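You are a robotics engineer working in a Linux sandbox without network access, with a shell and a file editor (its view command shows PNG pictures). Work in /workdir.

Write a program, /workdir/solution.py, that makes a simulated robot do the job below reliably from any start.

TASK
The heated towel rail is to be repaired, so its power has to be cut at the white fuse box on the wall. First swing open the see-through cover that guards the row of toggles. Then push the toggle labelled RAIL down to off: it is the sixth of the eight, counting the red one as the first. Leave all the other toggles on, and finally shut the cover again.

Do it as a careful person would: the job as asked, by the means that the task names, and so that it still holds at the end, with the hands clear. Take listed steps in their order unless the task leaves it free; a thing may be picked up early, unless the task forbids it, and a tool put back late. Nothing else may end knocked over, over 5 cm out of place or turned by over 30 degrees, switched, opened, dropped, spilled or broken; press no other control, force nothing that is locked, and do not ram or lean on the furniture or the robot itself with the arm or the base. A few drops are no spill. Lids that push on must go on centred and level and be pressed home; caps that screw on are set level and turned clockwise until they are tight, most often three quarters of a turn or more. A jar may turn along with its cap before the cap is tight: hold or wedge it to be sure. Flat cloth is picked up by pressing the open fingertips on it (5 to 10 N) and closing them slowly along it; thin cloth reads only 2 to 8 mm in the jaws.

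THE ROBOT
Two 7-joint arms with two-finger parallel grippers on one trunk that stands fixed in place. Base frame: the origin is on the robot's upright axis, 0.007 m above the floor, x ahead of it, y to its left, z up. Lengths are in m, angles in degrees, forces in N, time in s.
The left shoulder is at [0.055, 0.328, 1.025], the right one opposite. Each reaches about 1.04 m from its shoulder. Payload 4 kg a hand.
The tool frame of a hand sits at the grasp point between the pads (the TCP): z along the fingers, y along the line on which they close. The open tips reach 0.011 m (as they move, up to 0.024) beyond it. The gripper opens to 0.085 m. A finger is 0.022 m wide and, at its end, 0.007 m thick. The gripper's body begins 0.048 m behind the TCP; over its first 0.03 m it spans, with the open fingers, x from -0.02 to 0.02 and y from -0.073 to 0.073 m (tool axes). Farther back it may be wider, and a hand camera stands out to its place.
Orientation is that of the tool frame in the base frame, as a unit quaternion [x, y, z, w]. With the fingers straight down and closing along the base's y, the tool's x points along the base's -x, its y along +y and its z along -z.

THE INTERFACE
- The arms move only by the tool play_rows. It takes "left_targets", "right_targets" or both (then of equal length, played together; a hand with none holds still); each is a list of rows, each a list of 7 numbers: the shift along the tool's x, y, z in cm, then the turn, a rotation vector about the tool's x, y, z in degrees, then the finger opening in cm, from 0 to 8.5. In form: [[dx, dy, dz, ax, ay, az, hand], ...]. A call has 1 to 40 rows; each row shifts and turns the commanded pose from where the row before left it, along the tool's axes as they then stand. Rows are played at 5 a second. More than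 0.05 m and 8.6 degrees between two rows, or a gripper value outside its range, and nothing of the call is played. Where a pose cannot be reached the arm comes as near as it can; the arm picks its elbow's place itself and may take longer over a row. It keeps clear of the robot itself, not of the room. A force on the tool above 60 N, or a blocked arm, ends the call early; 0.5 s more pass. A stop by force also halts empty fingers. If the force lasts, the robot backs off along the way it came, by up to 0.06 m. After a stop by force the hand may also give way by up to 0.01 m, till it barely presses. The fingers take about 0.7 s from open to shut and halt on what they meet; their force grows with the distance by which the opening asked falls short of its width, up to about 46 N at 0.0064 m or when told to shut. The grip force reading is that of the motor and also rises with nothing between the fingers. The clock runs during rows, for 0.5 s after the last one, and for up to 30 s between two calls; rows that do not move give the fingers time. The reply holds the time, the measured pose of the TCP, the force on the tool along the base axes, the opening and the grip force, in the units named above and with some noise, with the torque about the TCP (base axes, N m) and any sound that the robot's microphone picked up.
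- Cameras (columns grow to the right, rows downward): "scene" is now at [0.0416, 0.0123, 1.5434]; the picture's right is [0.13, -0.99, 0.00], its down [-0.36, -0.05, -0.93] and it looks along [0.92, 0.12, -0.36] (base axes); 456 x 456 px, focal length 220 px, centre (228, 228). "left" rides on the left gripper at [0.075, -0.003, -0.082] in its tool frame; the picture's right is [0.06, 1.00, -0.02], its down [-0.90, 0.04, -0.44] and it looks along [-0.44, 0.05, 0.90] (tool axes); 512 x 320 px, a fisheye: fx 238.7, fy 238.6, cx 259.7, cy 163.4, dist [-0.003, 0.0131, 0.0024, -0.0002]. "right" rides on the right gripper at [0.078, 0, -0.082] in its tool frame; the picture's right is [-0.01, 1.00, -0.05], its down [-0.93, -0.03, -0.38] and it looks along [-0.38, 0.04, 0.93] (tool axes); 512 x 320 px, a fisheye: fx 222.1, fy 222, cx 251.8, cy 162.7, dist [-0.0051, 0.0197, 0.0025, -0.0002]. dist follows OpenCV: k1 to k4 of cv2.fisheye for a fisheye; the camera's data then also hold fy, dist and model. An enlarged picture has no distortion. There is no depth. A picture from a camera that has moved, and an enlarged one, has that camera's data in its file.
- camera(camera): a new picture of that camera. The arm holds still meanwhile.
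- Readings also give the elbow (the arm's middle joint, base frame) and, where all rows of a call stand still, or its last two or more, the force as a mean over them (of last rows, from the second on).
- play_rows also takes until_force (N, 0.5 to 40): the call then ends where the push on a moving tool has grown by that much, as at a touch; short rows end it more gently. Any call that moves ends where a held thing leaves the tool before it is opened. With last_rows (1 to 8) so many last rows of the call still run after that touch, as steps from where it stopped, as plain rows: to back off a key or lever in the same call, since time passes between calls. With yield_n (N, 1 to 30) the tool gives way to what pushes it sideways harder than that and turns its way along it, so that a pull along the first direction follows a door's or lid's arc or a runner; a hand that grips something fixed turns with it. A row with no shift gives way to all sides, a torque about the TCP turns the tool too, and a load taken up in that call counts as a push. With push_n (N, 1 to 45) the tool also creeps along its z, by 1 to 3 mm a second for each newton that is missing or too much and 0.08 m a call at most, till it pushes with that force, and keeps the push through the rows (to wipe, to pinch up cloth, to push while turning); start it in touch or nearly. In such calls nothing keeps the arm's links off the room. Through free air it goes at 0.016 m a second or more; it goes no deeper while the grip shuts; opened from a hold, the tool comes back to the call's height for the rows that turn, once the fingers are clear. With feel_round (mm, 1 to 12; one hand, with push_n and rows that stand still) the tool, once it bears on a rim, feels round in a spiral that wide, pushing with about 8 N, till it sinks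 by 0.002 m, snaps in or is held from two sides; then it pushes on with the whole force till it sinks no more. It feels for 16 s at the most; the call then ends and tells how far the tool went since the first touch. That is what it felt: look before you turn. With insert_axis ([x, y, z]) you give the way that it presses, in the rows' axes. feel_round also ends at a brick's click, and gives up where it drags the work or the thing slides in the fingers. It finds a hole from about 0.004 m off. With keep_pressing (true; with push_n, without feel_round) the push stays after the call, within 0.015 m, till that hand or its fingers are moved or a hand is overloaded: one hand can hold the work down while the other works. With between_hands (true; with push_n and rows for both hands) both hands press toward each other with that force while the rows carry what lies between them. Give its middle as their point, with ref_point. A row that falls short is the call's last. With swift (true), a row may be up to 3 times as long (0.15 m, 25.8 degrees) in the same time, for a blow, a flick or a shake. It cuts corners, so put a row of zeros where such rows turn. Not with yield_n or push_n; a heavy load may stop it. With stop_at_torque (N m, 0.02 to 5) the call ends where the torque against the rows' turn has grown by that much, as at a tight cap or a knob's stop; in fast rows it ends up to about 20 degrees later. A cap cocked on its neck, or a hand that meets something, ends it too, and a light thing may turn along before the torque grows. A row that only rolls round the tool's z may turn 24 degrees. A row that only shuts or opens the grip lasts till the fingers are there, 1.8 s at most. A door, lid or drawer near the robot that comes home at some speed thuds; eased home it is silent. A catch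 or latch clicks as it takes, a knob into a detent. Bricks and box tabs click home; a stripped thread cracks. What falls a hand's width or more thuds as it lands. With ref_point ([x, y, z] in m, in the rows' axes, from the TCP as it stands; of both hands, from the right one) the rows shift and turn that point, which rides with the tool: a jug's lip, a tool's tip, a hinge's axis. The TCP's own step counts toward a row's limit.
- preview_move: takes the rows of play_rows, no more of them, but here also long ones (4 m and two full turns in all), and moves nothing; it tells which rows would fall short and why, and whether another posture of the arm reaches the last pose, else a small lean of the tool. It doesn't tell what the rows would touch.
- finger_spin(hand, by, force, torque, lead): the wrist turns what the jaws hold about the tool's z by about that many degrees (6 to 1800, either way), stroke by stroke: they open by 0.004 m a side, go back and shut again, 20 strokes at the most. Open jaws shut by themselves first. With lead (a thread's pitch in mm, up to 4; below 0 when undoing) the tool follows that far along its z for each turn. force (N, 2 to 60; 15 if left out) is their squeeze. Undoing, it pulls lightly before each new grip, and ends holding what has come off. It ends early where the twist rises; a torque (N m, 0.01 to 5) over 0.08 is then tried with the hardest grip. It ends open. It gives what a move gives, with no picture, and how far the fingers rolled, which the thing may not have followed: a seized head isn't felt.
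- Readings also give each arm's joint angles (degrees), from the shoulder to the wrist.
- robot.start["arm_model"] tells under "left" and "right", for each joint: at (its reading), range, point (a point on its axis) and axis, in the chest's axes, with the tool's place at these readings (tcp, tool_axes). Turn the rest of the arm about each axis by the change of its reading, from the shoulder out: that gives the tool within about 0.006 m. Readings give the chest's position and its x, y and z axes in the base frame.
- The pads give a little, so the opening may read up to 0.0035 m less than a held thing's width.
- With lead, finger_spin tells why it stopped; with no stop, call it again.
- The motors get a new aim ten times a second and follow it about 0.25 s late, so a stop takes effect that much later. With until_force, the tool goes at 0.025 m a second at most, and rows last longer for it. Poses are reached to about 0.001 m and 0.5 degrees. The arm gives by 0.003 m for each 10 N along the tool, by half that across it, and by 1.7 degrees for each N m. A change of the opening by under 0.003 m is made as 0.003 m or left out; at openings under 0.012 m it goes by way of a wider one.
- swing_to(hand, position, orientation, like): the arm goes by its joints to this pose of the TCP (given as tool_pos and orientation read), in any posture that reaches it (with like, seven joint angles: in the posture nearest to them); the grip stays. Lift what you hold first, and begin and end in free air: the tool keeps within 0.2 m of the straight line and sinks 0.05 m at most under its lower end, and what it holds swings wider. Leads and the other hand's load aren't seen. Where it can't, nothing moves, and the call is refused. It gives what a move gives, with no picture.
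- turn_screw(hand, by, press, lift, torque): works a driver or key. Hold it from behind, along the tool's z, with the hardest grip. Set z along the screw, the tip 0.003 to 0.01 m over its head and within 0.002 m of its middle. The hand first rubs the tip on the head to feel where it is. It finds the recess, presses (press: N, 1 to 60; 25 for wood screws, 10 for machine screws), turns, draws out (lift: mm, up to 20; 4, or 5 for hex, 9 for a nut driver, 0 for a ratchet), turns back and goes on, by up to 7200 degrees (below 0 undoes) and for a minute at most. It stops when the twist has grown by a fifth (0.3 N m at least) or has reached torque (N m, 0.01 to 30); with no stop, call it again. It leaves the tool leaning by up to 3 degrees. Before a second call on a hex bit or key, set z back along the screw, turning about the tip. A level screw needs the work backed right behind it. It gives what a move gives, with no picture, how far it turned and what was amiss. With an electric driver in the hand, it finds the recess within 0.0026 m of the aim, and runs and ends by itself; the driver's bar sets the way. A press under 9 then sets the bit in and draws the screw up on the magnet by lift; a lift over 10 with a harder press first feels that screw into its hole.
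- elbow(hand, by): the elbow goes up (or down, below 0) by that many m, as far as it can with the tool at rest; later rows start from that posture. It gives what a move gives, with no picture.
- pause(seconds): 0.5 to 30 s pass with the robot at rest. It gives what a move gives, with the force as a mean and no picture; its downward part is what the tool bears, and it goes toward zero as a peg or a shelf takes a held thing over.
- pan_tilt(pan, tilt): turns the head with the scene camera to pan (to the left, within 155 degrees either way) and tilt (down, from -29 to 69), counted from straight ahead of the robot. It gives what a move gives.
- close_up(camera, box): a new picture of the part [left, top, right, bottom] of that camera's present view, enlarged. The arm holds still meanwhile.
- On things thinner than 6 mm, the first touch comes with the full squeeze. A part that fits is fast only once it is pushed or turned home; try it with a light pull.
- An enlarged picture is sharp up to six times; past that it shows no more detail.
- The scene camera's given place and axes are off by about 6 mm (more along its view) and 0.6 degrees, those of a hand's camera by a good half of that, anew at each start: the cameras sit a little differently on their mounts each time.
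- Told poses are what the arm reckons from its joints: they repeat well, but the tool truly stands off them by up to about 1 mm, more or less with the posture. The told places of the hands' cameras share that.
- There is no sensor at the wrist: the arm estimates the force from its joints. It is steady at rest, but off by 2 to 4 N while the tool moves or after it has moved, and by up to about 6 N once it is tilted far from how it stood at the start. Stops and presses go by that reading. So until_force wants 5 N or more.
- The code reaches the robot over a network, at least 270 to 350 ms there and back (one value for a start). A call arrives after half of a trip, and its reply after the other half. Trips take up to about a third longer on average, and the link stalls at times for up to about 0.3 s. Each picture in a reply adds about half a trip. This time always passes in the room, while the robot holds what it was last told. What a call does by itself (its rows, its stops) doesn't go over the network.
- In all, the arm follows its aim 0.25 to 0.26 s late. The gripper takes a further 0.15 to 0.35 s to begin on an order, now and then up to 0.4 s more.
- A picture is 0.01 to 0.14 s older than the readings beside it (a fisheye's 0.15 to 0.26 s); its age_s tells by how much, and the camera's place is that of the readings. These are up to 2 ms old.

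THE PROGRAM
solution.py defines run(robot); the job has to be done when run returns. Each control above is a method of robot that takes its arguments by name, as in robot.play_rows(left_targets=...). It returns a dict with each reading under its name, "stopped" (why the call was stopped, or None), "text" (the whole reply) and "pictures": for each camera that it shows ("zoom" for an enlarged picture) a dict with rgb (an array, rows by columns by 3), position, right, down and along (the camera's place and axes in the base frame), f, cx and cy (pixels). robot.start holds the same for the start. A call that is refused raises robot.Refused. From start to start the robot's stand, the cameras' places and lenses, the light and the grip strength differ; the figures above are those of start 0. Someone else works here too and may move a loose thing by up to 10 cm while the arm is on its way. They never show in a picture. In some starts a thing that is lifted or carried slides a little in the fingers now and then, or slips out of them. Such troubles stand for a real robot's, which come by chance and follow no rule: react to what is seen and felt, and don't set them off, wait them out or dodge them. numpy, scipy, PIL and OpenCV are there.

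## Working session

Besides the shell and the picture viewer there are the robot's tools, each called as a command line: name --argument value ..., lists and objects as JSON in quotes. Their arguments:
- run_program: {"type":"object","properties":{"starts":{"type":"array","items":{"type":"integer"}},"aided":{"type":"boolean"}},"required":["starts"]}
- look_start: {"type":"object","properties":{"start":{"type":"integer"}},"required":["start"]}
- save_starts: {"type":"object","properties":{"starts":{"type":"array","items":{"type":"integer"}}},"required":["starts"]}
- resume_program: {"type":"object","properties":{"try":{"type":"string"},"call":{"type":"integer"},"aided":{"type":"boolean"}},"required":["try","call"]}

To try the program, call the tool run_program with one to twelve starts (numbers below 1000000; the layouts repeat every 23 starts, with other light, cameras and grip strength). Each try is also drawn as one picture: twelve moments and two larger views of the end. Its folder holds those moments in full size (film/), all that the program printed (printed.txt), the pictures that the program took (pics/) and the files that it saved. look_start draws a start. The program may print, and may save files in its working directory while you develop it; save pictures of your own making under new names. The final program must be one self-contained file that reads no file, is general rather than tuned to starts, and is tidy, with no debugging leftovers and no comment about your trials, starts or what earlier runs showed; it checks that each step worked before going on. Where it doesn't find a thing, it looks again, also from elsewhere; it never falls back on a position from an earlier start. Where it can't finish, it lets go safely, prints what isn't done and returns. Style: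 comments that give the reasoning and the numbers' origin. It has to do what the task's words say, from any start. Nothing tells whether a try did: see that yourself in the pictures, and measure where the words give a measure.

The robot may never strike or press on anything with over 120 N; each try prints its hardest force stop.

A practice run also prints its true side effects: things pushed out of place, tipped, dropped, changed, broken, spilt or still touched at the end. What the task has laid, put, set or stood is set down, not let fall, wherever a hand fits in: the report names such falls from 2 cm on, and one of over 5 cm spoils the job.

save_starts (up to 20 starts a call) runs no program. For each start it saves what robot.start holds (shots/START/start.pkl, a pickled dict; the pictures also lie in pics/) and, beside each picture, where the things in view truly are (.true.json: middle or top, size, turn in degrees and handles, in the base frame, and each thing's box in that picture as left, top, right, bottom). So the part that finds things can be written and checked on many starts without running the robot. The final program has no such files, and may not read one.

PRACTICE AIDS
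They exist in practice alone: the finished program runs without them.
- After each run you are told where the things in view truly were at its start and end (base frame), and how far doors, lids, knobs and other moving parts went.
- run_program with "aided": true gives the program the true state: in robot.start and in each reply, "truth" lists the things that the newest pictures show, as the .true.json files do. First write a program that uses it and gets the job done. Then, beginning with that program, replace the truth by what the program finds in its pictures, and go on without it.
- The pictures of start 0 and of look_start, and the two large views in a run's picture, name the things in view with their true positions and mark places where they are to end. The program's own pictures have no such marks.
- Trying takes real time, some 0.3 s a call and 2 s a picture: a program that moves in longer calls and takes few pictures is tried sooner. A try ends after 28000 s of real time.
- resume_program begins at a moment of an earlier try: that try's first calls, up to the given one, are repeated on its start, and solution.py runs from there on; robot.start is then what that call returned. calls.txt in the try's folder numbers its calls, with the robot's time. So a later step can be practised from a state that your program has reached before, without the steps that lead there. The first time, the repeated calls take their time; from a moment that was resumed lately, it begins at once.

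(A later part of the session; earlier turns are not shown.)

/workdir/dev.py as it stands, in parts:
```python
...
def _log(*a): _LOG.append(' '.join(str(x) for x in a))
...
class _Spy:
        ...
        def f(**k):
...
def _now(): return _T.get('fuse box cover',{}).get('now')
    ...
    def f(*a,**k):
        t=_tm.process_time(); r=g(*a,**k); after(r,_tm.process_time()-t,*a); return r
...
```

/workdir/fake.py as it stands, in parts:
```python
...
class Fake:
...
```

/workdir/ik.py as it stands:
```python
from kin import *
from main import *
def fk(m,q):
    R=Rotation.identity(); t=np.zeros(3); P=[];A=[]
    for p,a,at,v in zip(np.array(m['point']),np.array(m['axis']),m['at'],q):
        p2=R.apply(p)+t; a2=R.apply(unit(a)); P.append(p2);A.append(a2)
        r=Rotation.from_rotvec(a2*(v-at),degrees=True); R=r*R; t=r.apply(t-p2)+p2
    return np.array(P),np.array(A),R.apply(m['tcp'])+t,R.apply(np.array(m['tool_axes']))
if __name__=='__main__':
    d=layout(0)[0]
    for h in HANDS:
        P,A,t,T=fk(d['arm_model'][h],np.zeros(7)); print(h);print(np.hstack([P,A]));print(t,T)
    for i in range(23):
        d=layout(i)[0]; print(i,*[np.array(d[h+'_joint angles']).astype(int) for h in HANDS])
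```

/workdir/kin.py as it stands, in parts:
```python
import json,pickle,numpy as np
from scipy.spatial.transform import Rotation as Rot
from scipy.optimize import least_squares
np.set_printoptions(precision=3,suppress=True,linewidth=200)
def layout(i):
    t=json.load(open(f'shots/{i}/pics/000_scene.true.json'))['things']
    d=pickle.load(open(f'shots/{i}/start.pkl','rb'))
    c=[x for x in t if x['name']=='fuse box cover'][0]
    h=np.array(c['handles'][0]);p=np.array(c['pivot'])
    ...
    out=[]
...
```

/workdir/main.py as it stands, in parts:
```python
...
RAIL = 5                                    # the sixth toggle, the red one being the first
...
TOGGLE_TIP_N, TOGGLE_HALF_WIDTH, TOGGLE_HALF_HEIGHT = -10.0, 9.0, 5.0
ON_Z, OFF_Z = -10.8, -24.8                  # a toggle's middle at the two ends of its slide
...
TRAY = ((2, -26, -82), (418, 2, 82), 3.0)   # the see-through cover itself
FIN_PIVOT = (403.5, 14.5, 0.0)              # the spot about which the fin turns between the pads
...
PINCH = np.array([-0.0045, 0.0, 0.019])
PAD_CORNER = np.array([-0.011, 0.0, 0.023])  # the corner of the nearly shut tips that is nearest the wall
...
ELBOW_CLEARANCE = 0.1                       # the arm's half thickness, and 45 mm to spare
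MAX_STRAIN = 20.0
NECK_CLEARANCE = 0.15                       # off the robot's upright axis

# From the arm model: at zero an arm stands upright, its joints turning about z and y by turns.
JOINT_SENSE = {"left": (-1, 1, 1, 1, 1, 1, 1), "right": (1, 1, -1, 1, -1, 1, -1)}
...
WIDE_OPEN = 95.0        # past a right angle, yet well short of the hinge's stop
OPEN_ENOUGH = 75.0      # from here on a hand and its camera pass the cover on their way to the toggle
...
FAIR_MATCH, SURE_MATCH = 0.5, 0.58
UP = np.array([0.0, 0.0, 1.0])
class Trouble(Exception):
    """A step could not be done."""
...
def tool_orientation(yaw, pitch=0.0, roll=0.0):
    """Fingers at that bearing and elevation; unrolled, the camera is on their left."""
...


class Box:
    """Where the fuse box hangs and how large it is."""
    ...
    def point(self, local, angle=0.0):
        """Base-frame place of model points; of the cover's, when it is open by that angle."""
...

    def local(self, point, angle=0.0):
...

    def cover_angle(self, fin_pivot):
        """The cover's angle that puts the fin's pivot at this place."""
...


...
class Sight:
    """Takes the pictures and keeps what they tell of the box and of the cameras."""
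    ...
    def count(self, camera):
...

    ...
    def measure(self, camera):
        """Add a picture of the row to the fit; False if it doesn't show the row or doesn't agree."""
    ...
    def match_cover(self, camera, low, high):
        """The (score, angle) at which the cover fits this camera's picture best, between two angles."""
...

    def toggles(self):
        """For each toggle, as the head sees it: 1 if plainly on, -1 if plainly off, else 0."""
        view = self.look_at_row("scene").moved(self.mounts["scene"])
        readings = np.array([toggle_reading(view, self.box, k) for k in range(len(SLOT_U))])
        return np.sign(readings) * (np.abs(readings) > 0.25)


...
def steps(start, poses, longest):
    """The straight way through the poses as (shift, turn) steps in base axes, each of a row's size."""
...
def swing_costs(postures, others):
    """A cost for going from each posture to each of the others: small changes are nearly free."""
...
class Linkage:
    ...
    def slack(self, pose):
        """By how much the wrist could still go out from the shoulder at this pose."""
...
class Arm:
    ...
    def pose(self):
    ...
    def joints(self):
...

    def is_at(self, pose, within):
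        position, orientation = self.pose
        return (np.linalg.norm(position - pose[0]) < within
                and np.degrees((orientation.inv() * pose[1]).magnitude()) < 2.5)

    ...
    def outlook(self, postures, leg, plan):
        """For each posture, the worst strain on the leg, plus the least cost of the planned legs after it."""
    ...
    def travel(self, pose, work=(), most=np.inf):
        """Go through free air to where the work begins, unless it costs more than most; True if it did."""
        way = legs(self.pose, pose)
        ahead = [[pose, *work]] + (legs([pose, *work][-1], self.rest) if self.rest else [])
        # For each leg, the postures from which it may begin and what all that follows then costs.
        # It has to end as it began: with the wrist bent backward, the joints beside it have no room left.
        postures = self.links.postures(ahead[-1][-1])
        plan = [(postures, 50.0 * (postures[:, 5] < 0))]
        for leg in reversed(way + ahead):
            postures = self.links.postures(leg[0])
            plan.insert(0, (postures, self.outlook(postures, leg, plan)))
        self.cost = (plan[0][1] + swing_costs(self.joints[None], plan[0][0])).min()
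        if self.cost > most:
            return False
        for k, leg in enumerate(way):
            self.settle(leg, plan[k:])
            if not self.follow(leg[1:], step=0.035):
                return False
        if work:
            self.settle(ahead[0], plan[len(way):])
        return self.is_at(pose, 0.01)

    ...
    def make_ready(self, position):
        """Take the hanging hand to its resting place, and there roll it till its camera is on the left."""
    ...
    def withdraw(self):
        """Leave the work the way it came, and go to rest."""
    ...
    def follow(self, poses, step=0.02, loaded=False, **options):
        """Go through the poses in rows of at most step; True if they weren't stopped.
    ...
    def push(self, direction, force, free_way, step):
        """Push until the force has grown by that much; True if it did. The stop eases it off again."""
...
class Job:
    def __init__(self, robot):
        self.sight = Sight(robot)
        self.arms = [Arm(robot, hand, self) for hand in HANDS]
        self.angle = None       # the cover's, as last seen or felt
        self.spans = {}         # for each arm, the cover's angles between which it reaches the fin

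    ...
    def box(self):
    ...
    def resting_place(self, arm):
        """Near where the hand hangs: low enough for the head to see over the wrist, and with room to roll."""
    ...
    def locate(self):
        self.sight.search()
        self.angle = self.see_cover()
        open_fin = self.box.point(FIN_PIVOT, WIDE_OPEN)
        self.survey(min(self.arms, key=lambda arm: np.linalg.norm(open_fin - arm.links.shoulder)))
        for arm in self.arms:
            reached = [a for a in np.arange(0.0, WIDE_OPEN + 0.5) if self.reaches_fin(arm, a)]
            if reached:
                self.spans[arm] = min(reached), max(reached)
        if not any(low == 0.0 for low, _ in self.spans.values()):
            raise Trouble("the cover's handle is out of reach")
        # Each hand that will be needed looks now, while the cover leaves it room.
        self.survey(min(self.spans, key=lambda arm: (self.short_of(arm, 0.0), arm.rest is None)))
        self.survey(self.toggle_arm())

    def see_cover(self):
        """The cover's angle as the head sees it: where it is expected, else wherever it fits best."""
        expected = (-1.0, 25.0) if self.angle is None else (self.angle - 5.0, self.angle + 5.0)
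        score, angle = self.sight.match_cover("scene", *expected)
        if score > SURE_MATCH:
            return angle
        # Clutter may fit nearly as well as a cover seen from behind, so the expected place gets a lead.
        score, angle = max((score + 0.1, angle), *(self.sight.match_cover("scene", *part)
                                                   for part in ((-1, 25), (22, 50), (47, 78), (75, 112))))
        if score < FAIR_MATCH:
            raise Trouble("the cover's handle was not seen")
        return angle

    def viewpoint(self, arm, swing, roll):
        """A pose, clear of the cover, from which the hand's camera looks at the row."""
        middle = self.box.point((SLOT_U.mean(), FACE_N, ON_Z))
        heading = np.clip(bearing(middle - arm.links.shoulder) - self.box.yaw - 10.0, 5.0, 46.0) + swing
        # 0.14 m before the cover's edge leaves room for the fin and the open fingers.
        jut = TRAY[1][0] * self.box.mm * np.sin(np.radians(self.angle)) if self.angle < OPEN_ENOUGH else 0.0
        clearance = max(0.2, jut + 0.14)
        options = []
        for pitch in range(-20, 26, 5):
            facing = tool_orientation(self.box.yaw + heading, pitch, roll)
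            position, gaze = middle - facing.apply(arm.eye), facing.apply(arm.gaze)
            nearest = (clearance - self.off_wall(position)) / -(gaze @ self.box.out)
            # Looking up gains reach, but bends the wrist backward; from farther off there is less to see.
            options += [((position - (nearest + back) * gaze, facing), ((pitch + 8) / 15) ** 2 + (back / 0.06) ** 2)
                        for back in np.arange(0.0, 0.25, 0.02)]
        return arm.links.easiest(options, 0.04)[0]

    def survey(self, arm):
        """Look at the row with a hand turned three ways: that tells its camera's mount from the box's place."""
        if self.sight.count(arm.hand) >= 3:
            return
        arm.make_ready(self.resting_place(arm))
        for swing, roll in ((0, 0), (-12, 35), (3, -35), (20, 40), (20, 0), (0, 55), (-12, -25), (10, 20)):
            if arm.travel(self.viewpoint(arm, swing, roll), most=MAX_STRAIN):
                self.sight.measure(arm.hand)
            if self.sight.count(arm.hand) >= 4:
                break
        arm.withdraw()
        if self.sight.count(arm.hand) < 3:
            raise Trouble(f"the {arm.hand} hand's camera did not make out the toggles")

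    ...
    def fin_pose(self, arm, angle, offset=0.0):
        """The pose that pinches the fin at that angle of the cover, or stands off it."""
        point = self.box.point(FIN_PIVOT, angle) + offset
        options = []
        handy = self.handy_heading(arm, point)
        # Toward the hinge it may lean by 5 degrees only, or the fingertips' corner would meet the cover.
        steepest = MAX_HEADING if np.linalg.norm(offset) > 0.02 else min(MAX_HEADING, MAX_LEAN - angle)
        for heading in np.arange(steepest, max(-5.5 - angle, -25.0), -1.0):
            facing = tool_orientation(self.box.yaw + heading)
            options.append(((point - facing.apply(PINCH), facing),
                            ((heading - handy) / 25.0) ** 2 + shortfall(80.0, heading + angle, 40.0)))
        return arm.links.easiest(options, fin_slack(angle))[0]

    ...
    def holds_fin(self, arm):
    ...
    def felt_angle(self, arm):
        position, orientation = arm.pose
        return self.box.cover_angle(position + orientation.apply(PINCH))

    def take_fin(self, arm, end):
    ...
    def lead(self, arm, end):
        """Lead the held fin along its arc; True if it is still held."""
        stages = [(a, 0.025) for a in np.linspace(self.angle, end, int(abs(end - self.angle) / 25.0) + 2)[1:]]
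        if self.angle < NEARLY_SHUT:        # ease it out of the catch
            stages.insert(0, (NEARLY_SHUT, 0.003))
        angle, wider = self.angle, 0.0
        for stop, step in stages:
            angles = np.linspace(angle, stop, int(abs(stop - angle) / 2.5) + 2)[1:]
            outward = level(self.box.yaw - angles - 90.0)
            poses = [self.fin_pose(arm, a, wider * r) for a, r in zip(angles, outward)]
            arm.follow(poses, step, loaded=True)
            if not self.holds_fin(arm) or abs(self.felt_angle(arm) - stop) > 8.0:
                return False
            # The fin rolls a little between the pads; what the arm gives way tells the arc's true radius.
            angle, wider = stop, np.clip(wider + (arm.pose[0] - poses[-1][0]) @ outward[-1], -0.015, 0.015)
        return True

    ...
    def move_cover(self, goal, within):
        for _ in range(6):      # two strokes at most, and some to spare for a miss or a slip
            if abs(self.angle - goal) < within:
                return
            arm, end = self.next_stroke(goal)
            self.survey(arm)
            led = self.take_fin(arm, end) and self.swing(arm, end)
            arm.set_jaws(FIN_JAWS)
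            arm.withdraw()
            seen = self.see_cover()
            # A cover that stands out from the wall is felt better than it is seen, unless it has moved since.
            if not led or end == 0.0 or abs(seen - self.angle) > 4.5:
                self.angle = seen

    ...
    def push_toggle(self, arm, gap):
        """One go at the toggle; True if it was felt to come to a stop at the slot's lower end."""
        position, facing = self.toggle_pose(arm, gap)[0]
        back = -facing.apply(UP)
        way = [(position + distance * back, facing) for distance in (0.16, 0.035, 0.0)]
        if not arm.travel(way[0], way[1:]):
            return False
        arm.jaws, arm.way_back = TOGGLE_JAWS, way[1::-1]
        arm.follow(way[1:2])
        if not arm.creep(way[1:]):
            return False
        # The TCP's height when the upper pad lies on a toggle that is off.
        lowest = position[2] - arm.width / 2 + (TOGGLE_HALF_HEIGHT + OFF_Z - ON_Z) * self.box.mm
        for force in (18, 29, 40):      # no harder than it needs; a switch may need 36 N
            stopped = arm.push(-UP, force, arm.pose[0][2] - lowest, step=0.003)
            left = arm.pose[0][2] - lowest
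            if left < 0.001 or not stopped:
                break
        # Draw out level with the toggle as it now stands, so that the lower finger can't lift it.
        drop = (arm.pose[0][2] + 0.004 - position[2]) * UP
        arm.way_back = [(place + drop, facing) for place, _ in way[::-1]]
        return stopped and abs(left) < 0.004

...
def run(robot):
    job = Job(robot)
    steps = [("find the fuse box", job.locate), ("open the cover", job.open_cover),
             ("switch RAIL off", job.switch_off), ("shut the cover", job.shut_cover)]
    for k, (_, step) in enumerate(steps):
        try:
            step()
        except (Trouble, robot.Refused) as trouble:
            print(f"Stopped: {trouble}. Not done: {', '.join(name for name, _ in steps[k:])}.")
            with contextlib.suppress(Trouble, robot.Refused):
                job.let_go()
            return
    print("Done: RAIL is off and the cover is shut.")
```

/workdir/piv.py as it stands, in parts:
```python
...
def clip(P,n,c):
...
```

```bash
cd /workdir && cp main.py main_v3.py && python3 - <<'EOF'
s=open('main.py').read()
def rep(a,b):
    global s
    assert s.count(a)==1,(s.count(a),a)
    s=s.replace(a,b)

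rep('''MAX_STRAIN = 20.0
NECK_CLEARANCE = 0.15                       # off the robot's upright axis
''','''NECK_CLEARANCE = 0.15                       # off the robot's upright axis
MAX_STRAIN = 20.0                           # a joint at its end costs 30: no mere look is worth that
''')
rep('''        self.cost = (plan[0][1] + swing_costs(self.joints[None], plan[0][0])).min()
        if self.cost > most:
''','''        if (plan[0][1] + swing_costs(self.joints[None], plan[0][0])).min() > most:
''')

# the cover: a second look from a hand
rep('''    def toggles(self):
''','''    def find_cover(self, camera, low, high):
        """The cover's angle: between these two if it fits there, else wherever it fits best; or None."""
        score, angle = self.match_cover(camera, low, high)
        if score > SURE_MATCH:
            return angle
        # Clutter may fit nearly as well as a cover seen from behind, so the expected place gets a lead.
        quarters = ((-1, 25), (22, 50), (47, 78), (75, 112))
        score, angle = max((score + 0.1, angle), *(self.match_cover(camera, *part) for part in quarters))
        return angle if score > FAIR_MATCH else None

    def toggles(self):
''')
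a=s.index('    def see_cover(self):'); b=s.index('    def viewpoint(')
s=s[:a]+'''    def scout(self):
        """The arm on the hinge's side, which will be needed in any case."""
        open_fin = self.box.point(FIN_PIVOT, WIDE_OPEN)
        return min(self.arms, key=lambda arm: np.linalg.norm(open_fin - arm.links.shoulder))

    def see_cover(self, low, high):
        """The cover's angle as the head sees it; failing that, as a hand does from beyond its sweep."""
        angle = self.sight.find_cover("scene", low, high)
        if angle is None:
            arm = self.scout()
            arm.make_ready(self.resting_place(arm))
            views = (self.viewpoint(arm, swing, 0.0, TRAY[1][0]) for swing in (-25, -10, -40))
            if any(arm.travel(pose, most=MAX_STRAIN) for pose in views):
                self.sight.measure(arm.hand)
                angle = self.sight.find_cover(arm.hand, low, high)
            arm.withdraw()
        if angle is None:
            raise Trouble("the cover's handle was not seen")
        return angle

'''+s[b:]
rep('''        self.angle = self.see_cover()
        open_fin = self.box.point(FIN_PIVOT, WIDE_OPEN)
        self.survey(min(self.arms, key=lambda arm: np.linalg.norm(open_fin - arm.links.shoulder)))
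''','''        self.angle = self.see_cover(-1.0, 25.0)     # most likely shut or ajar
        self.survey(self.scout())
''')
rep('''        self.angle = None       # the cover's, as last seen or felt''','''        self.angle = 0.0        # the cover's, as last seen or felt''')
rep('''    def viewpoint(self, arm, swing, roll):
        """A pose, clear of the cover, from which the hand's camera looks at the row."""''','''    def viewpoint(self, arm, swing, roll, jut):
        """A pose from which the hand's camera looks at the row, clear of a cover that juts out so far."""''')
rep('''        jut = TRAY[1][0] * self.box.mm * np.sin(np.radians(self.angle)) if self.angle < OPEN_ENOUGH else 0.0
        clearance = max(0.2, jut + 0.14)
''','''        clearance = max(0.2, jut * self.box.mm + 0.14)
''')
rep('''        arm.make_ready(self.resting_place(arm))
        for swing, roll in (''','''        arm.make_ready(self.resting_place(arm))
        jut = TRAY[1][0] * np.sin(np.radians(self.angle)) if self.angle < OPEN_ENOUGH else 0.0
        for swing, roll in (''')
rep('''self.viewpoint(arm, swing, roll), most''','''self.viewpoint(arm, swing, roll, jut), most''')
rep('''            seen = self.see_cover()
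''','''            seen = self.see_cover(self.angle - 5.0, self.angle + 5.0)
''')

rep('''            arm.follow(poses, step, loaded=True)
            if not self.holds_fin(arm) or abs(self.felt_angle(arm) - stop) > 8.0:
                return False
            # The fin rolls a little between the pads; what the arm gives way tells the arc's true radius.
            angle, wider = stop, np.clip(wider + (arm.pose[0] - poses[-1][0]) @ outward[-1], -0.015, 0.015)
''','''            if arm.follow(poses, step, loaded=True):
                # The fin may creep between the pads; what the arm gives way tells the arc's true radius.
                wider = np.clip(wider + (arm.pose[0] - poses[-1][0]) @ outward[-1], -0.015, 0.015)
            if not self.holds_fin(arm) or abs(self.felt_angle(arm) - stop) > 8.0:
                return False
            angle = stop
''')
rep('''            facing = tool_orientation(self.box.yaw + heading)
            options.append(((point - facing.apply(PINCH), facing),
''','''            facing = tool_orientation(self.box.yaw + heading)
            # At the open cover the hand leans by 80 degrees or more; leaning early leaves the fin less to pivot.
            options.append(((point - facing.apply(PINCH), facing),
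''')

rep('''        # The TCP's height when the upper pad lies on a toggle that is off.
        lowest = position[2] - arm.width / 2 + (TOGGLE_HALF_HEIGHT + OFF_Z - ON_Z) * self.box.mm
        for force in (18, 29, 40):      # no harder than it needs; a switch may need 36 N
            stopped = arm.push(-UP, force, arm.pose[0][2] - lowest, step=0.003)
            left = arm.pose[0][2] - lowest
''','''        # The height midway between the tips when the upper pad lies on a toggle that is off.
        lowest = self.box.point((0.0, 0.0, OFF_Z + TOGGLE_HALF_HEIGHT))[2] - arm.width / 2
        for force in (18, 29, 40):      # no harder than it needs; a switch may need 36 N
            stopped = arm.push(-UP, force, arm.place_of(PAD_CORNER)[2] - lowest, step=0.003)
            left = arm.place_of(PAD_CORNER)[2] - lowest
''')
rep('''    def is_at(self, pose, within):''','''    def place_of(self, tool_point):
        position, orientation = self.pose
        return position + orientation.apply(tool_point)

    def is_at(self, pose, within):''')
rep('''        position, orientation = arm.pose
        return self.box.cover_angle(position + orientation.apply(PINCH))
''','''        return self.box.cover_angle(arm.place_of(PINCH))
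''')
rep('''    steps = [("find the fuse box", job.locate), ("open the cover", job.open_cover),
             ("switch RAIL off", job.switch_off), ("shut the cover", job.shut_cover)]
    for k, (_, step) in enumerate(steps):
        try:
            step()
''','''    stages = [("find the fuse box", job.locate), ("open the cover", job.open_cover),
              ("switch RAIL off", job.switch_off), ("shut the cover", job.shut_cover)]
    for k, (_, stage) in enumerate(stages):
        try:
            stage()
''')
rep("name for name, _ in steps[k:]","name for name, _ in stages[k:]")
open('main.py','w').write(s)
EOF
grep -n "cost" fake.py; grep -n "see_cover\|match_cover" fake.py; python3 -m pyflakes main.py 2>&1 | head; awk 'length>118{print FILENAME": "FNR": "length}' main.py; grep -h "COVER" runs/017*/log.txt | awk '{print $2,$4,$8,$10}' | sort -k1,1 -k2,2n | column -c 200
```

```text
7:    def __init__(s,d): s.start=d; s.r=dict(d); s.r['stopped']=None; s.r['text']='click'; s.log=[]; s.L={h:Linkage(d,h) for h in HANDS}; s.worst=999; s.n=0; s.jump=0; s.el=9; s.q6=99; s.costs=[]
49:            if work or most<999 or not r: f.costs.append('%s%.0f%s'%(a.hand[0].upper() if work else a.hand[0],a.cost,'' if r else '!'))
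50:            f.log.append(('  T',a.cost,r)); return r
57:    return '%d %s sw%d %s mg%.0f q6:%.0f el%.2f j%.0f %s %s %.0fs'%(i,res,f.n,list(cnt.values()),f.worst,f.q6,f.el,f.jump,f.gap,' '.join(f.costs),time.time()-t)
45:    S.match_cover=lambda c,a,b:(.9,now if j.angle is None else (0. if j.angle<3 else j.angle)); S.toggles=lambda:np.array([1,1,1,1,1,-1,1,1])
python3.13: No module named pyflakesbash: column: command not found
```

```bash
cd /workdir && cat fake.py
```

```text
import sys,time
from ik import *
import main
import fid
class Fake:
    class Refused(Exception): pass
    def __init__(s,d): s.start=d; s.r=dict(d); s.r['stopped']=None; s.r['text']='click'; s.log=[]; s.L={h:Linkage(d,h) for h in HANDS}; s.worst=999; s.n=0; s.jump=0; s.el=9; s.q6=99; s.costs=[]
    def set(s,h,q,p,R):
        s.r=dict(s.r); s.r[h+'_joint angles']=list(q); s.r[h+'_tool_pos']=list(p); s.r[h+'_orientation']=list(R.as_quat())
    def body(s,h,q):
        L=s.L[h]; e,w,t,T=L.places(np.array(q)[None]); t=t[0]; a=s.job.arms[h=='right']
        return np.vstack([np.linspace(L.shoulder,e[0],12),np.linspace(e[0],w[0],9),np.linspace(w[0],t,9),t+T[0].apply(a.eye)])
    def chk(s,h,q,free=True):
        P=s.body(h,q); l=s.tb.local(P); o='left' if h=='right' else 'right'
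        for k,lo,hi in ((0,(940,-70,-240),(1350,225,600)),(1,(500,-70,-210),(780,35,90))):
            s.gap[k]=min(s.gap[k],np.linalg.norm(l-np.clip(l,lo,hi),axis=1).min()*s.tb.scale)
        s.gap[2]=min(s.gap[2],1000*np.linalg.norm(P[:,None]-s.body(o,s.r[o+'_joint angles']),axis=2).min())
        s.gap[3]=min(s.gap[3],1000*np.linalg.norm(P[:,:2],axis=1).min())
        if free: s.gap[4]=min(s.gap[4],1000*s.job.off_cover(P).min())
    def swing_to(s,hand,position,orientation,like):
        for q in np.linspace(s.r[hand+'_joint angles'],like,15): s.chk(hand,q)
        s.set(hand,like,position,Rotation.from_quat(orientation)); s.n+=1; s.log.append(('S',hand[0],np.array(like).astype(int))); return s.r
    def play_rows(s,**k):
        h='left' if 'left_targets' in k else 'right'; l=s.L[h]
        p=np.array(s.r[h+'_tool_pos']);R=Rotation.from_quat(s.r[h+'_orientation']);q=np.array(s.r[h+'_joint angles'])
        free=sys._getframe(3).f_code.co_name=='travel' or sys._getframe(2).f_locals.get('step',0)>.03
        if k.get('until_force',0)<=10:
          for row in k[h+'_targets']:
            q0=q
            for sub in range(2):
              p2=p+R.apply(row[:3])/200*(sub+1); R2=R*Rotation.from_rotvec(np.array(row[3:6])/2*(sub+1),degrees=True)
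              for it in range(2):
                J,pp,T,_=fid.jac(l,q); q=np.clip(q+np.degrees(J.T@np.linalg.solve(J@J.T+1e-4*np.eye(6),np.r_[p2-pp,(R2*T.inv()).as_rotvec()])),-l.limits,l.limits)
            p,R=p2,R2; s.jump=max(s.jump,abs(q0-q).max()); s.chk(h,q,free); s.q6=min(s.q6,abs(q[5]))
            s.worst=min(s.worst,np.delete(l.limits-abs(q),3).min()); s.el=min(s.el,s.job.off_wall(l.places(q[None])[0][0]))
        s.set(h,q,p,R); s.r[h+'_grip_width']=max(k[h+'_targets'][-1][6]/100,.04); s.r['stopped']=k.get('until_force',0)>10
        if len(k[h+'_targets'])>2: s.log.append(('r',h[0],q.astype(int),s.tb.local(p).astype(int)))
        return s.r
def go(i,v=False):
    d,p,R,yaw,now=layout(i); f=Fake(d); j=Job(f); f.job=j; tb=Box(p,yaw,R/.4055); e=np.array(d['pictures']['scene']['position']); cnt={'left':0,'right':0}
    S=j.sight; f.tb=tb; f.gap=np.full(5,999)
    S.search=lambda:setattr(S,'box',Box(e+(p-e)*.9/tb.scale,yaw,.9))
    def meas(c): cnt[c]+=1; S.box=tb; return True
    S.measure=meas; S.count=lambda c:cnt[c]
    S.match_cover=lambda c,a,b:(.9,now if j.angle is None else (0. if j.angle<3 else j.angle)); S.toggles=lambda:np.array([1,1,1,1,1,-1,1,1])
    for a in j.arms:
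        def tr(pose,work=(),most=np.inf,a=a):
            r=Arm.travel(a,pose,work,most)
            if work or most<999 or not r: f.costs.append('%s%.0f%s'%(a.hand[0].upper() if work else a.hand[0],a.cost,'' if r else '!'))
            f.log.append(('  T',a.cost,r)); return r
        a.travel=tr
    t=time.time()
    try: j.locate();j.open_cover();j.switch_off();j.shut_cover(); res='ok'
    except Trouble as e: res=str(e)
    if v:
        for l in f.log: print(*l)
    return '%d %s sw%d %s mg%.0f q6:%.0f el%.2f j%.0f %s %s %.0fs'%(i,res,f.n,list(cnt.values()),f.worst,f.q6,f.el,f.jump,f.gap,' '.join(f.costs),time.time()-t)
if __name__=='__main__':
    if len(sys.argv)>1: print(go(int(sys.argv[1]),True))
    else:
        from multiprocessing import Pool
        print('gaps: boiler safe arms neck cover'); print('\n'.join(Pool(4).map(go,range(23))))
```

```bash
cd /workdir && python3 - <<'EOF'
s=open('fake.py').read()
s=s.replace("S.match_cover=lambda c,a,b:(.9,now if j.angle is None else (0. if j.angle<3 else j.angle))","S.match_cover=lambda c,a,b:(.1 if c=='scene' and os.environ.get('BLIND') else .9,now if b==25. and a==-1. else (0. if j.angle<3 else j.angle))")
s=s.replace("import sys,time","import sys,time,os").replace("'%s%.0f%s'%(a.hand[0].upper() if work else a.hand[0],a.cost,","'%s%s'%(a.hand[0].upper() if work else a.hand[0],").replace("('  T',a.cost,r)","('  T',r)")
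open('fake.py','w').write(s)
EOF
grep -h "COVER" runs/017*/log.txt | awk '{print $2,$4,$8,$10}' | sort -k1,1 -k2,2n | paste - - - - -; BLIND=1 OMP_NUM_THREADS=1 timeout 570 python3 fake.py
```

```text
left 93.8 0.69 0.45	left 94.3 0.62 0.46	left 94.3 0.67 0.50	left 94.3 0.68 0.44	left 94.4 0.60 0.45
left 94.6 0.62 0.46	right 32.7 0.74 0.39	right 41.0 0.77 0.41	scene -0.6 0.74 0.49	scene -0.6 0.77 0.50
scene -0.4 0.79 0.46	scene -0.3 0.73 0.51	scene -0.3 0.76 0.49	scene -0.3 0.81 0.43	scene -0.3 0.81 0.44
scene -0.3 0.83 0.47	scene -0.2 0.85 0.45	scene 11.8 0.69 0.44	scene 14.3 0.76 0.48	scene 16.7 0.65 0.34
scene 32.6 0.59 0.38	scene 41.1 0.74 0.44	scene 41.5 0.72 0.47	scene 95.0 0.59 0.43	scene 95.1 0.61 0.49
scene 95.4 0.60 0.52	scene 95.4 0.66 0.44	scene 95.5 0.74 0.45	scene 96.1 0.68 0.50	
gaps: boiler safe arms neck cover
0 ok sw8 [6, 0] mg0 q6:13 el0.61 j124 [526 102 395 197 153] l l l l L l L L l 45s
1 ok sw3 [6, 0] mg24 q6:10 el0.60 j23 [519  98 394 196 156] l l l l L l! l L L l! l 49s
2 ok sw6 [7, 4] mg15 q6:29 el0.39 j21 [140 101 263 147 137] l! l l l l r r r r L l! l R L l! l R l! l 74s
3 ok sw9 [6, 0] mg0 q6:19 el0.60 j177 [506  96 368 253 140] l l l l L l! l L L l! l 56s
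4 ok sw20 [6, 4] mg4 q6:23 el0.34 j14 [101  74 173 160 136] l! l l l l r r r r L l! l R L l! l 61s
5 ok sw3 [6, 0] mg17 q6:16 el0.59 j18 [509  99 398 200 139] l! l l l l L l! l L L l! l 49s
6 ok sw7 [6, 0] mg20 q6:16 el0.53 j26 [487  99 390 219 136] l! l l l l L l! l L L l! l 53s
7 ok sw12 [7, 4] mg0 q6:27 el0.40 j64 [111  97 191 166 138] l! l l l l r r r r L l R L l R l 71s
8 ok sw15 [6, 4] mg4 q6:14 el0.36 j18 [104 101 242 188 140] l! l l l l r r r r L l! l R L l! l 71s
9 ok sw11 [8, 4] mg0 q6:28 el0.43 j44 [234  92 225 159 156] l l l l r r r r R l! l L l! l R L l! l R l! l 88s
10 the left hand's camera did not make out the toggles sw6 [1, 0] mg0 q6:23 el0.53 j234 [528 481 394 153 546] l l! l! l! l! l! l! l! l! 32s
11 ok sw5 [8, 4] mg18 q6:15 el0.46 j18 [110  97 255 159 147] l l l l r r r r R l! l L l! l R L l! l R l! l 85s
12 ok sw5 [6, 0] mg0 q6:22 el0.53 j51 [540 106 413 200 142] l l l l L l! l L L l! l 53s
13 ok sw7 [6, 0] mg10 q6:19 el0.58 j68 [516 100 383 196 139] l l l l L l! l L L l! l 53s
14 ok sw3 [8, 4] mg18 q6:23 el0.39 j12 [151  91 215 179 142] l! l l l l r r r r R l! l L l! l R L l! l R l! l 92s
15 ok sw9 [6, 0] mg0 q6:11 el0.60 j61 [519 101 397 198 146] l l l l L l L L l 42s
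16 ok sw0 [6, 0] mg16 q6:26 el0.39 j13 [364 109 600 328 112] l! l l l l L l! l L L l! l 56s
17 ok sw0 [6, 0] mg16 q6:22 el0.44 j14 [377 109 599 334 107] l l l l L l L L l 42s
18 ok sw20 [6, 0] mg0 q6:6 el0.62 j40 [514 100 252 189 157] l l l l L l L L l 46s
19 ok sw3 [8, 4] mg9 q6:30 el0.34 j15 [113  87 216 189 140] l! l l l l r r r r R l! l L l! l R L l! l R l! l 67s
20 ok sw2 [6, 0] mg0 q6:14 el0.43 j144 [563 108 450 279 142] l l l l L l! l L L l! l 51s
21 ok sw6 [7, 4] mg10 q6:29 el0.34 j16 [123  95 226 189 137] l! l l l l r r r r L l! l R L l! l R l! l 48s
22 ok sw1 [6, 0] mg12 q6:11 el0.59 j28 [570 110 427 209 140] l l l l L l! l L L l! l 47s
```

```bash
cd /workdir && cat > vp.py <<'EOF'
import fake,sys,copy
from fake import *
def go(i):
    d,p,R,yaw,now=layout(i); f=Fake(d); j=Job(f); f.job=j; tb=Box(p,yaw,R/.4055); f.tb=tb; f.gap=np.full(5,999); j.sight.box=tb
    a=j.scout(); a.make_ready(j.resting_place(a)); r0=dict(f.r); out=[]
    for sw in (-10,0,10,20,30):
        f.r=dict(r0); a.reading=f.r; f.worst=999; f.jump=0; f.n=0; f.gap[:]=999
        pose=j.viewpoint(a,sw,0.,TRAY[1][0]); ok=a.travel(pose,most=MAX_STRAIN)
        try: a.withdraw()
        except Trouble: ok='X'
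        out.append('%d:%s sl%3.0f mg%3.0f j%3.0f nk%d'%(sw,str(ok)[0],a.links.slack(pose)*1000,min(f.worst,99),f.jump,f.gap[3]))
    return '%2d '%i+' | '.join(out)
from multiprocessing import Pool
print('\n'.join(Pool(4).map(go,range(23))))
EOF
OMP_NUM_THREADS=1 timeout 570 python3 vp.py
```

```text
 0 -10:T sl 65 mg 45 j  8 nk286 | 0:T sl136 mg 44 j 10 nk274 | 10:T sl222 mg 34 j 22 nk263 | 20:T sl270 mg 45 j 12 nk203 | 30:T sl269 mg 45 j 10 nk213
 1 -10:T sl 95 mg 45 j  6 nk285 | 0:T sl145 mg 45 j  9 nk274 | 10:T sl215 mg 30 j 16 nk268 | 20:T sl244 mg 45 j  8 nk208 | 30:T sl223 mg 43 j  8 nk167
 2 -10:T sl 78 mg 28 j  7 nk334 | 0:T sl107 mg 28 j  5 nk334 | 10:T sl120 mg 28 j  6 nk334 | 20:T sl 78 mg 25 j  9 nk334 | 30:T sl 70 mg 23 j  9 nk211
 3 -10:T sl 92 mg 37 j 10 nk334 | 0:T sl178 mg 25 j  9 nk301 | 10:T sl274 mg 21 j 24 nk218 | 20:T sl329 mg 38 j 21 nk334 | 30:T sl332 mg 22 j 20 nk240
 4 -10:T sl 74 mg 28 j 11 nk299 | 0:T sl 78 mg 28 j 14 nk303 | 10:T sl 79 mg 26 j 26 nk321 | 20:T sl111 mg 22 j 18 nk200 | 30:T sl102 mg 28 j  4 nk248
 5 -10:T sl107 mg 25 j 16 nk246 | 0:T sl180 mg 50 j  6 nk286 | 10:T sl266 mg 34 j 13 nk274 | 20:T sl311 mg 49 j 16 nk212 | 30:T sl305 mg 51 j  9 nk223
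 6 -10:T sl 59 mg 29 j 17 nk285 | 0:T sl 96 mg 25 j 16 nk213 | 10:T sl124 mg 35 j 15 nk334 | 20:T sl175 mg 33 j 17 nk334 | 30:T sl186 mg 30 j 20 nk317
 7 -10:T sl 58 mg 33 j  8 nk334 | 0:T sl123 mg 33 j  5 nk334 | 10:T sl132 mg 33 j  7 nk334 | 20:T sl165 mg 32 j 10 nk334 | 30:T sl154 mg 30 j 13 nk201
 8 -10:T sl 65 mg 32 j 11 nk316 | 0:T sl107 mg 32 j 10 nk285 | 10:T sl134 mg 31 j 11 nk247 | 20:T sl108 mg 27 j 12 nk214 | 30:T sl112 mg 27 j 11 nk215
 9 -10:T sl 44 mg 28 j  9 nk334 | 0:T sl 54 mg 28 j  6 nk334 | 10:T sl129 mg 28 j  5 nk334 | 20:T sl 85 mg 26 j  8 nk334 | 30:T sl 72 mg 24 j  9 nk188
10 -10:T sl 61 mg 42 j  9 nk282 | 0:T sl 76 mg 42 j  6 nk293 | 10:T sl109 mg 42 j 10 nk284 | 20:T sl166 mg 28 j 19 nk270 | 30:T sl183 mg 40 j  8 nk219
11 -10:T sl 83 mg 28 j  6 nk334 | 0:T sl 57 mg 28 j  7 nk334 | 10:T sl109 mg 28 j  7 nk334 | 20:T sl115 mg 27 j  9 nk259 | 30:T sl 78 mg 25 j 10 nk107
12 -10:T sl 68 mg 28 j 12 nk304 | 0:T sl105 mg 28 j 18 nk318 | 10:T sl128 mg 28 j 28 nk327 | 20:T sl 99 mg 23 j 18 nk207 | 30:T sl101 mg 28 j  4 nk288
13 -10:T sl 79 mg 46 j 11 nk305 | 0:T sl152 mg 46 j  6 nk280 | 10:T sl239 mg 40 j 10 nk270 | 20:T sl287 mg 47 j 10 nk222 | 30:T sl285 mg 47 j 10 nk191
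14 -10:T sl 50 mg 30 j  8 nk334 | 0:T sl 83 mg 30 j  6 nk334 | 10:T sl101 mg 30 j  6 nk334 | 20:T sl 67 mg 28 j  5 nk334 | 30:T sl 66 mg 26 j  8 nk240
15 -10:T sl 84 mg 44 j  9 nk280 | 0:T sl143 mg 44 j 13 nk271 | 10:T sl220 mg 25 j 18 nk308 | 20:T sl256 mg 43 j 12 nk220 | 30:T sl247 mg 43 j  8 nk206
16 -10:T sl 70 mg 21 j 11 nk334 | 0:T sl 75 mg 21 j 12 nk334 | 10:T sl 77 mg 19 j 12 nk325 | 20:T sl106 mg 22 j  5 nk308 | 30:T sl 96 mg 14 j  6 nk193
17 -10:T sl 80 mg 20 j 10 nk334 | 0:T sl 99 mg 22 j 13 nk332 | 10:T sl 72 mg 23 j  5 nk319 | 20:T sl 75 mg 19 j  5 nk263 | 30:T sl109 mg 16 j  7 nk129
18 -10:T sl 92 mg 27 j 12 nk292 | 0:T sl139 mg 26 j 11 nk208 | 10:T sl202 mg 43 j 18 nk334 | 20:T sl217 mg 37 j 23 nk283 | 30:T sl187 mg 26 j 19 nk141
19 -10:T sl 69 mg 30 j  8 nk334 | 0:T sl 99 mg 30 j  5 nk334 | 10:T sl116 mg 30 j  5 nk334 | 20:T sl157 mg 30 j  8 nk334 | 30:T sl156 mg 29 j 10 nk230
20 -10:T sl 75 mg 31 j 13 nk295 | 0:T sl112 mg 31 j 13 nk267 | 10:T sl134 mg 28 j 13 nk233 | 20:T sl179 mg 29 j 16 nk208 | 30:T sl182 mg 31 j  6 nk287
21 -10:T sl 53 mg 28 j 12 nk334 | 0:T sl 53 mg 28 j  6 nk334 | 10:T sl 84 mg 28 j  5 nk334 | 20:T sl138 mg 28 j  6 nk334 | 30:T sl152 mg 28 j  9 nk283
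22 -10:T sl 85 mg 28 j 16 nk293 | 0:T sl 76 mg 28 j 24 nk304 | 10:T sl 68 mg 24 j 28 nk332 | 20:T sl 93 mg 27 j  4 nk314 | 30:T sl 77 mg 26 j  5 nk243
```

```bash
cd /workdir && python3 - <<'EOF'
s=open('main.py').read()
def rep(a,b):
    global s
    assert s.count(a)==1,(s.count(a),a)
    s=s.replace(a,b)
rep('''            views = (self.viewpoint(arm, swing, 0.0, TRAY[1][0]) for swing in (-25, -10, -40))
            if any(arm.travel(pose, most=MAX_STRAIN) for pose in views):
                self.sight.measure(arm.hand)
                angle = self.sight.find_cover(arm.hand, low, high)
''','''            for swing in (0, -10):
                if angle is None and arm.travel(self.viewpoint(arm, swing, 0, TRAY[1][0]), most=MAX_STRAIN):
                    self.sight.measure(arm.hand)
                    angle = self.sight.find_cover(arm.hand, low, high)
''')
rep('''        # For each leg, the postures from which it may begin and what all that follows then costs.
        # It has to end as it began: with the wrist bent backward, the joints beside it have no room left.
        postures = self.links.postures(ahead[-1][-1])
        plan = [(postures, 50.0 * (postures[:, 5] < 0))]
        for leg in reversed(way + ahead):
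            postures = self.links.postures(leg[0])
            plan.insert(0, (postures, self.outlook(postures, leg, plan)))
''','''        firsts, last = [self.links.postures(leg[0]) for leg in way + ahead], self.links.postures(ahead[-1][-1])
        if self.links.slack(pose) < 0.0 or not all(len(postures) for postures in [*firsts, last]):
            return False
        # For each leg, the postures from which it may begin and what all that follows then costs.
        # It has to end as it began: with the wrist bent backward, the joints beside it have no room left.
        plan = [(last, 50.0 * (last[:, 5] < 0))]
        for leg, postures in reversed(list(zip(way + ahead, firsts))):
            plan.insert(0, (postures, self.outlook(postures, leg, plan)))
''')
open('main.py','w').write(s)
EOF
cat > blind.py <<'EOF'

_fc=Sight.find_cover
def _blind(s,camera,low,high):
    r=None if camera=='scene' else _fc(s,camera,low,high)
    _log('FIND',camera,low,high,r,'true',_now()); return r
Sight.find_cover=_blind
EOF
cat main.py dev.py blind.py > solution.py
```

```text
(no output)
```

run_program --starts '[18,6]' --aided true

```text
start 18: the program ran to its end; ended at 289 s after 150 calls; force stops 0; side effects: none; picture: runs/018_start18/film.png
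truly, at the start (base frame, m): fuse box cover middle [0.763, -0.159, 1.353], turned to 16.4 degrees (shut 0.0, open 110.0); key safe door middle [0.517, -0.492, 1.258], turned to 0.0 degrees (shut 0.0, open 110.0); shoe dryer timer middle [0.477, -0.335, 0.734], turned to 0.0 degrees (shut 0.0, open 180.0); torch crank middle [0.611, -0.462, 0.781], turned to 0.0 degrees (shut 0.0, open 360.0); wind-up torch middle [0.58, -0.433, 0.745], turned -133.0 degrees
truly, at the end (base frame, m): fuse box cover middle [0.799, -0.205, 1.353], turned to 0.0 degrees (shut 0.0, open 110.0); towel rail breaker middle [0.764, -0.259, 1.329], slid to -0.0 (shut 0.0, open 0.013); key safe door middle [0.517, -0.492, 1.258], turned to 0.0 degrees (shut 0.0, open 110.0); key safe middle wheel middle [0.515, -0.488, 1.379], turned to 0.0 degrees (shut 0.0, open 324.0); key safe left wheel middle [0.561, -0.44, 1.379], turned to 0.0 degrees (shut 0.0, open 324.0); boiler breaker middle [0.702, -0.325, 1.342], slid to 0.0132 (shut 0.0, open 0.013); shoe dryer timer middle [0.477, -0.335, 0.734], turned to 0.0 degrees (shut 0.0, open 180.0); store sockets breaker middle [0.733, -0.292, 1.342], slid to 0.0132 (shut 0.0, open 0.013); torch crank middle [0.611, -0.462, 0.781], turned to 0.0 degrees (shut 0.0, open 360.0); wind-up torch middle [0.58, -0.433, 0.745], turned -133.0 degrees
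truly, parts that move: fuse box cover turns from 0 (shut) to 110 (open) degrees: 16.4 at the start, -0 to 94.8 on the way, 0 at the end; key safe door turns from 0 (shut) to 110 (open) degrees: 0 at the start, 0 to 0 on the way, 0 at the end; shoe dryer timer turns from 0 (shut) to 180 (open) degrees: 0 at the start, 0 to 0 on the way, 0 at the end; torch crank turns from 0 (shut) to 360 (open) degrees: 0 at the start, 0 to 0 on the way, 0 at the end; towel rail breaker slides from 0 (shut) to 13 (open) mm: 13.2 at the start, -0 to 13.2 on the way, -0 at the end; boiler breaker slides from 0 (shut) to 13 (open) mm: 13.2 at the start, 13.2 to 13.2 on the way, 13.2 at the end; store sockets breaker slides from 0 (shut) to 13 (open) mm: 13.2 at the start, 13.2 to 13.2 on the way, 13.2 at the end; key safe middle wheel turns from 0 (shut) to 324 (open) degrees: 0 at the start, 0 to 0 on the way, 0 at the end
Done: RAIL is off and the cover is shut.

start 6: the program ran to its end; ended at 260 s after 146 calls; force stops 0; side effects: none; picture: runs/018_start6/film.png
truly, at the start (base frame, m): fuse box cover middle [0.846, 0.073, 1.392], turned to 0.0 degrees (shut 0.0, open 110.0); key safe door middle [0.584, -0.246, 1.295], turned to 0.0 degrees (shut 0.0, open 110.0); key safe right wheel middle [0.54, -0.295, 1.419], turned to 0.0 degrees (shut 0.0, open 324.0); key safe middle wheel middle [0.582, -0.242, 1.419], turned to 0.0 degrees (shut 0.0, open 324.0); key safe left wheel middle [0.624, -0.189, 1.419], turned to 0.0 degrees (shut 0.0, open 324.0)
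truly, at the end (base frame, m): fuse box cover middle [0.846, 0.073, 1.392], turned to 0.0 degrees (shut 0.0, open 110.0); towel rail breaker middle [0.815, 0.014, 1.368], slid to -0.0 (shut 0.0, open 0.014); key safe door middle [0.584, -0.246, 1.295], turned to 0.0 degrees (shut 0.0, open 110.0); key safe right wheel middle [0.54, -0.295, 1.419], turned to 0.0 degrees (shut 0.0, open 324.0); key safe middle wheel middle [0.582, -0.242, 1.419], turned to 0.0 degrees (shut 0.0, open 324.0); key safe left wheel middle [0.624, -0.189, 1.419], turned to 0.0 degrees (shut 0.0, open 324.0)
truly, parts that move: fuse box cover turns from 0 (shut) to 110 (open) degrees: 0 at the start, 0 to 94.5 on the way, 0 at the end; key safe door turns from 0 (shut) to 110 (open) degrees: 0 at the start, 0 to 0 on the way, 0 at the end; key safe right wheel turns from 0 (shut) to 324 (open) degrees: 0 at the start, 0 to 0 on the way, 0 at the end; key safe middle wheel turns from 0 (shut) to 324 (open) degrees: 0 at the start, 0 to 0 on the way, 0 at the end; key safe left wheel turns from 0 (shut) to 324 (open) degrees: 0 at the start, 0 to 0 on the way, 0 at the end; towel rail breaker slides from 0 (shut) to 14 (open) mm: 13.5 at the start, -0 to 13.5 on the way, -0 at the end; store sockets breaker slides from 0 (shut) to 14 (open) mm: 13.5 at the start, 13.5 to 13.5 on the way, 13.5 at the end; boiler breaker slides from 0 (shut) to 14 (open) mm: 13.5 at the start, 13.5 to 13.5 on the way, 13.5 at the end
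Done: RAIL is off and the cover is shut.
```

```bash
cd /workdir && grep -hE "FIND|COVER|MEASURE|FAILED|PUSH|TAKE|SWING" runs/018*/log.txt | cut -c1-170
```

```text
MEASURE scene True 0.2s n 91 scale 0.900 mount [-0.0, -0.0, -0.0, -0.3, 0.04, -0.15] err fin [15.7, 28.2, 16.0] hinge [35.0, 31.8, 16.0]
FIND scene -1.0 25.0 None true 16.4
MEASURE left True 0.3s n 96 scale 0.961 mount [1.0, -0.22, 0.77, -0.01, 0.22, -0.3] err fin [2.8, -12.4, -3.5] hinge [-3.8, -9.7, -3.5]
COVER left 0.5s 16.7 true 16.4 score 0.84 next 0.46
FIND left -1.0 25.0 16.699999999999996 true 16.4
MEASURE left True 0.2s n 96 scale 0.944 mount [0.88, 0.88, 2.75, -0.41, 0.38, -0.24] err fin [2.3, 0.7, 1.2] hinge [2.9, 1.9, 1.2]
MEASURE left True 0.2s n 96 scale 0.944 mount [0.43, -2.3, 1.47, -0.33, 0.38, -0.28] err fin [-1.8, 0.0, 0.9] hinge [-1.4, 1.9, 0.9]
MEASURE left True 0.2s n 72 scale 0.944 mount [0.16, -2.48, 2.31, -0.36, 0.42, -0.24] err fin [-1.7, -0.2, 0.7] hinge [-1.0, 1.2, 0.7]
TAKE left True
SWING left 95.0 True felt 95.5 true 94.8
FIND scene 90.50221779066739 100.50221779066739 None true 94.6
MEASURE left True 0.3s n 95 scale 0.943 mount [0.07, -2.6, 1.87, -0.42, 0.46, -0.23] err fin [-1.9, 0.7, 1.0] hinge [-0.9, 1.7, 1.0]
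COVER left 0.2s 94.5 true 94.6 score 0.69 next 0.45
FIND left 90.50221779066739 100.50221779066739 94.50221779066716 true 94.6
PUSH left 0.002 True heading 2 pitch 2.3
COVER left 0.2s 94.5 true 94.6 score 0.60 next 0.47
TAKE left True
SWING left 0.0 True felt -0.2 true -0.0
FIND scene -5.22343996125201 4.77656003874799 None true 0.0
MEASURE left True 0.3s n 93 scale 0.944 mount [-0.05, -2.55, 1.64, -0.41, 0.48, -0.23] err fin [-1.8, 0.8, 1.0] hinge [-1.0, 1.8, 1.0]
COVER left 0.1s -0.1 true 0.0 score 0.68 next 0.30
FIND left -5.22343996125201 4.77656003874799 -0.1000000000000002 true 0.0
MEASURE scene True 0.2s n 91 scale 0.900 mount [0.0, 0.0, -0.03, 0.1, -0.04, 0.15] err fin [30.1, 45.2, 7.7] hinge [58.8, 46.6, 7.7]
FIND scene -1.0 25.0 None true 0.0
MEASURE left True 0.4s n 96 scale 0.973 mount [-0.53, 0.21, -0.45, -0.02, -0.08, -0.0] err fin [2.0, -2.7, -2.6] hinge [0.2, -2.7, -2.6]
COVER left 0.4s -0.2 true 0.0 score 0.68 next 0.39
FIND left -1.0 25.0 -0.20000000000000018 true 0.0
MEASURE left True 0.1s n 96 scale 0.966 mount [-0.49, 0.87, 0.75, -0.05, -0.01, 0.04] err fin [0.4, 1.3, -1.1] hinge [1.6, 1.5, -1.1]
MEASURE left True 0.2s n 96 scale 0.966 mount [1.2, 0.6, 0.92, -0.01, 0.02, 0.04] err fin [0.1, 0.5, 0.8] hinge [1.2, 0.8, 0.8]
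MEASURE left True 0.2s n 64 scale 0.966 mount [0.77, 0.61, 0.95, -0.0, 0.03, 0.07] err fin [-0.1, 0.5, 0.5] hinge [1.0, 0.6, 0.5]
TAKE left True
SWING left 95.0 True felt 94.4 true 94.4
FIND scene 89.3932243643208 99.3932243643208 None true 94.5
MEASURE left True 0.2s n 96 scale 0.966 mount [0.7, 0.58, 0.9, -0.01, 0.05, 0.07] err fin [-0.2, 0.6, 0.5] hinge [1.0, 0.6, 0.5]
COVER left 0.2s 94.6 true 94.5 score 0.63 next 0.41
FIND left 89.3932243643208 99.3932243643208 94.5932243643205 true 94.5
PUSH left 0.002 True heading 2 pitch 2.5
COVER left 0.2s 94.4 true 94.5 score 0.61 next 0.47
TAKE left True
SWING left 0.0 True felt -0.2 true -0.0
FIND scene -5.246672298619987 4.753327701380013 None true 0.0
MEASURE left True 0.2s n 93 scale 0.966 mount [0.74, 0.52, 0.77, -0.04, 0.05, 0.07] err fin [-0.2, 0.9, 0.6] hinge [1.0, 0.8, 0.6]
COVER left 0.1s 0.2 true 0.0 score 0.69 next 0.33
FIND left -5.246672298619987 4.753327701380013 0.19999999999999973 true 0.0
```

```bash
cd /workdir && cat main.py dev.py > solution.py && grep -n "def layout" -A14 ik.py && python3 - <<'EOF'
from ik import *
for i in range(23):
    d,p,R,yaw,now=layout(i); b=Box(p,yaw,R/.4055); l=b.local(np.zeros(3))
    print(i,'scale %.3f yaw %.1f base(u,n,z) model'%(b.scale,yaw),l.round(0),'m:',(l*b.scale).round(0),'from centre u %.0f'%((l[0]-210)*b.scale),'cover',now,'L',np.round(d['left_tool_pos'],2),'R',np.round(d['right_tool_pos'],2))
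EOF
```

```text
(no output)
```

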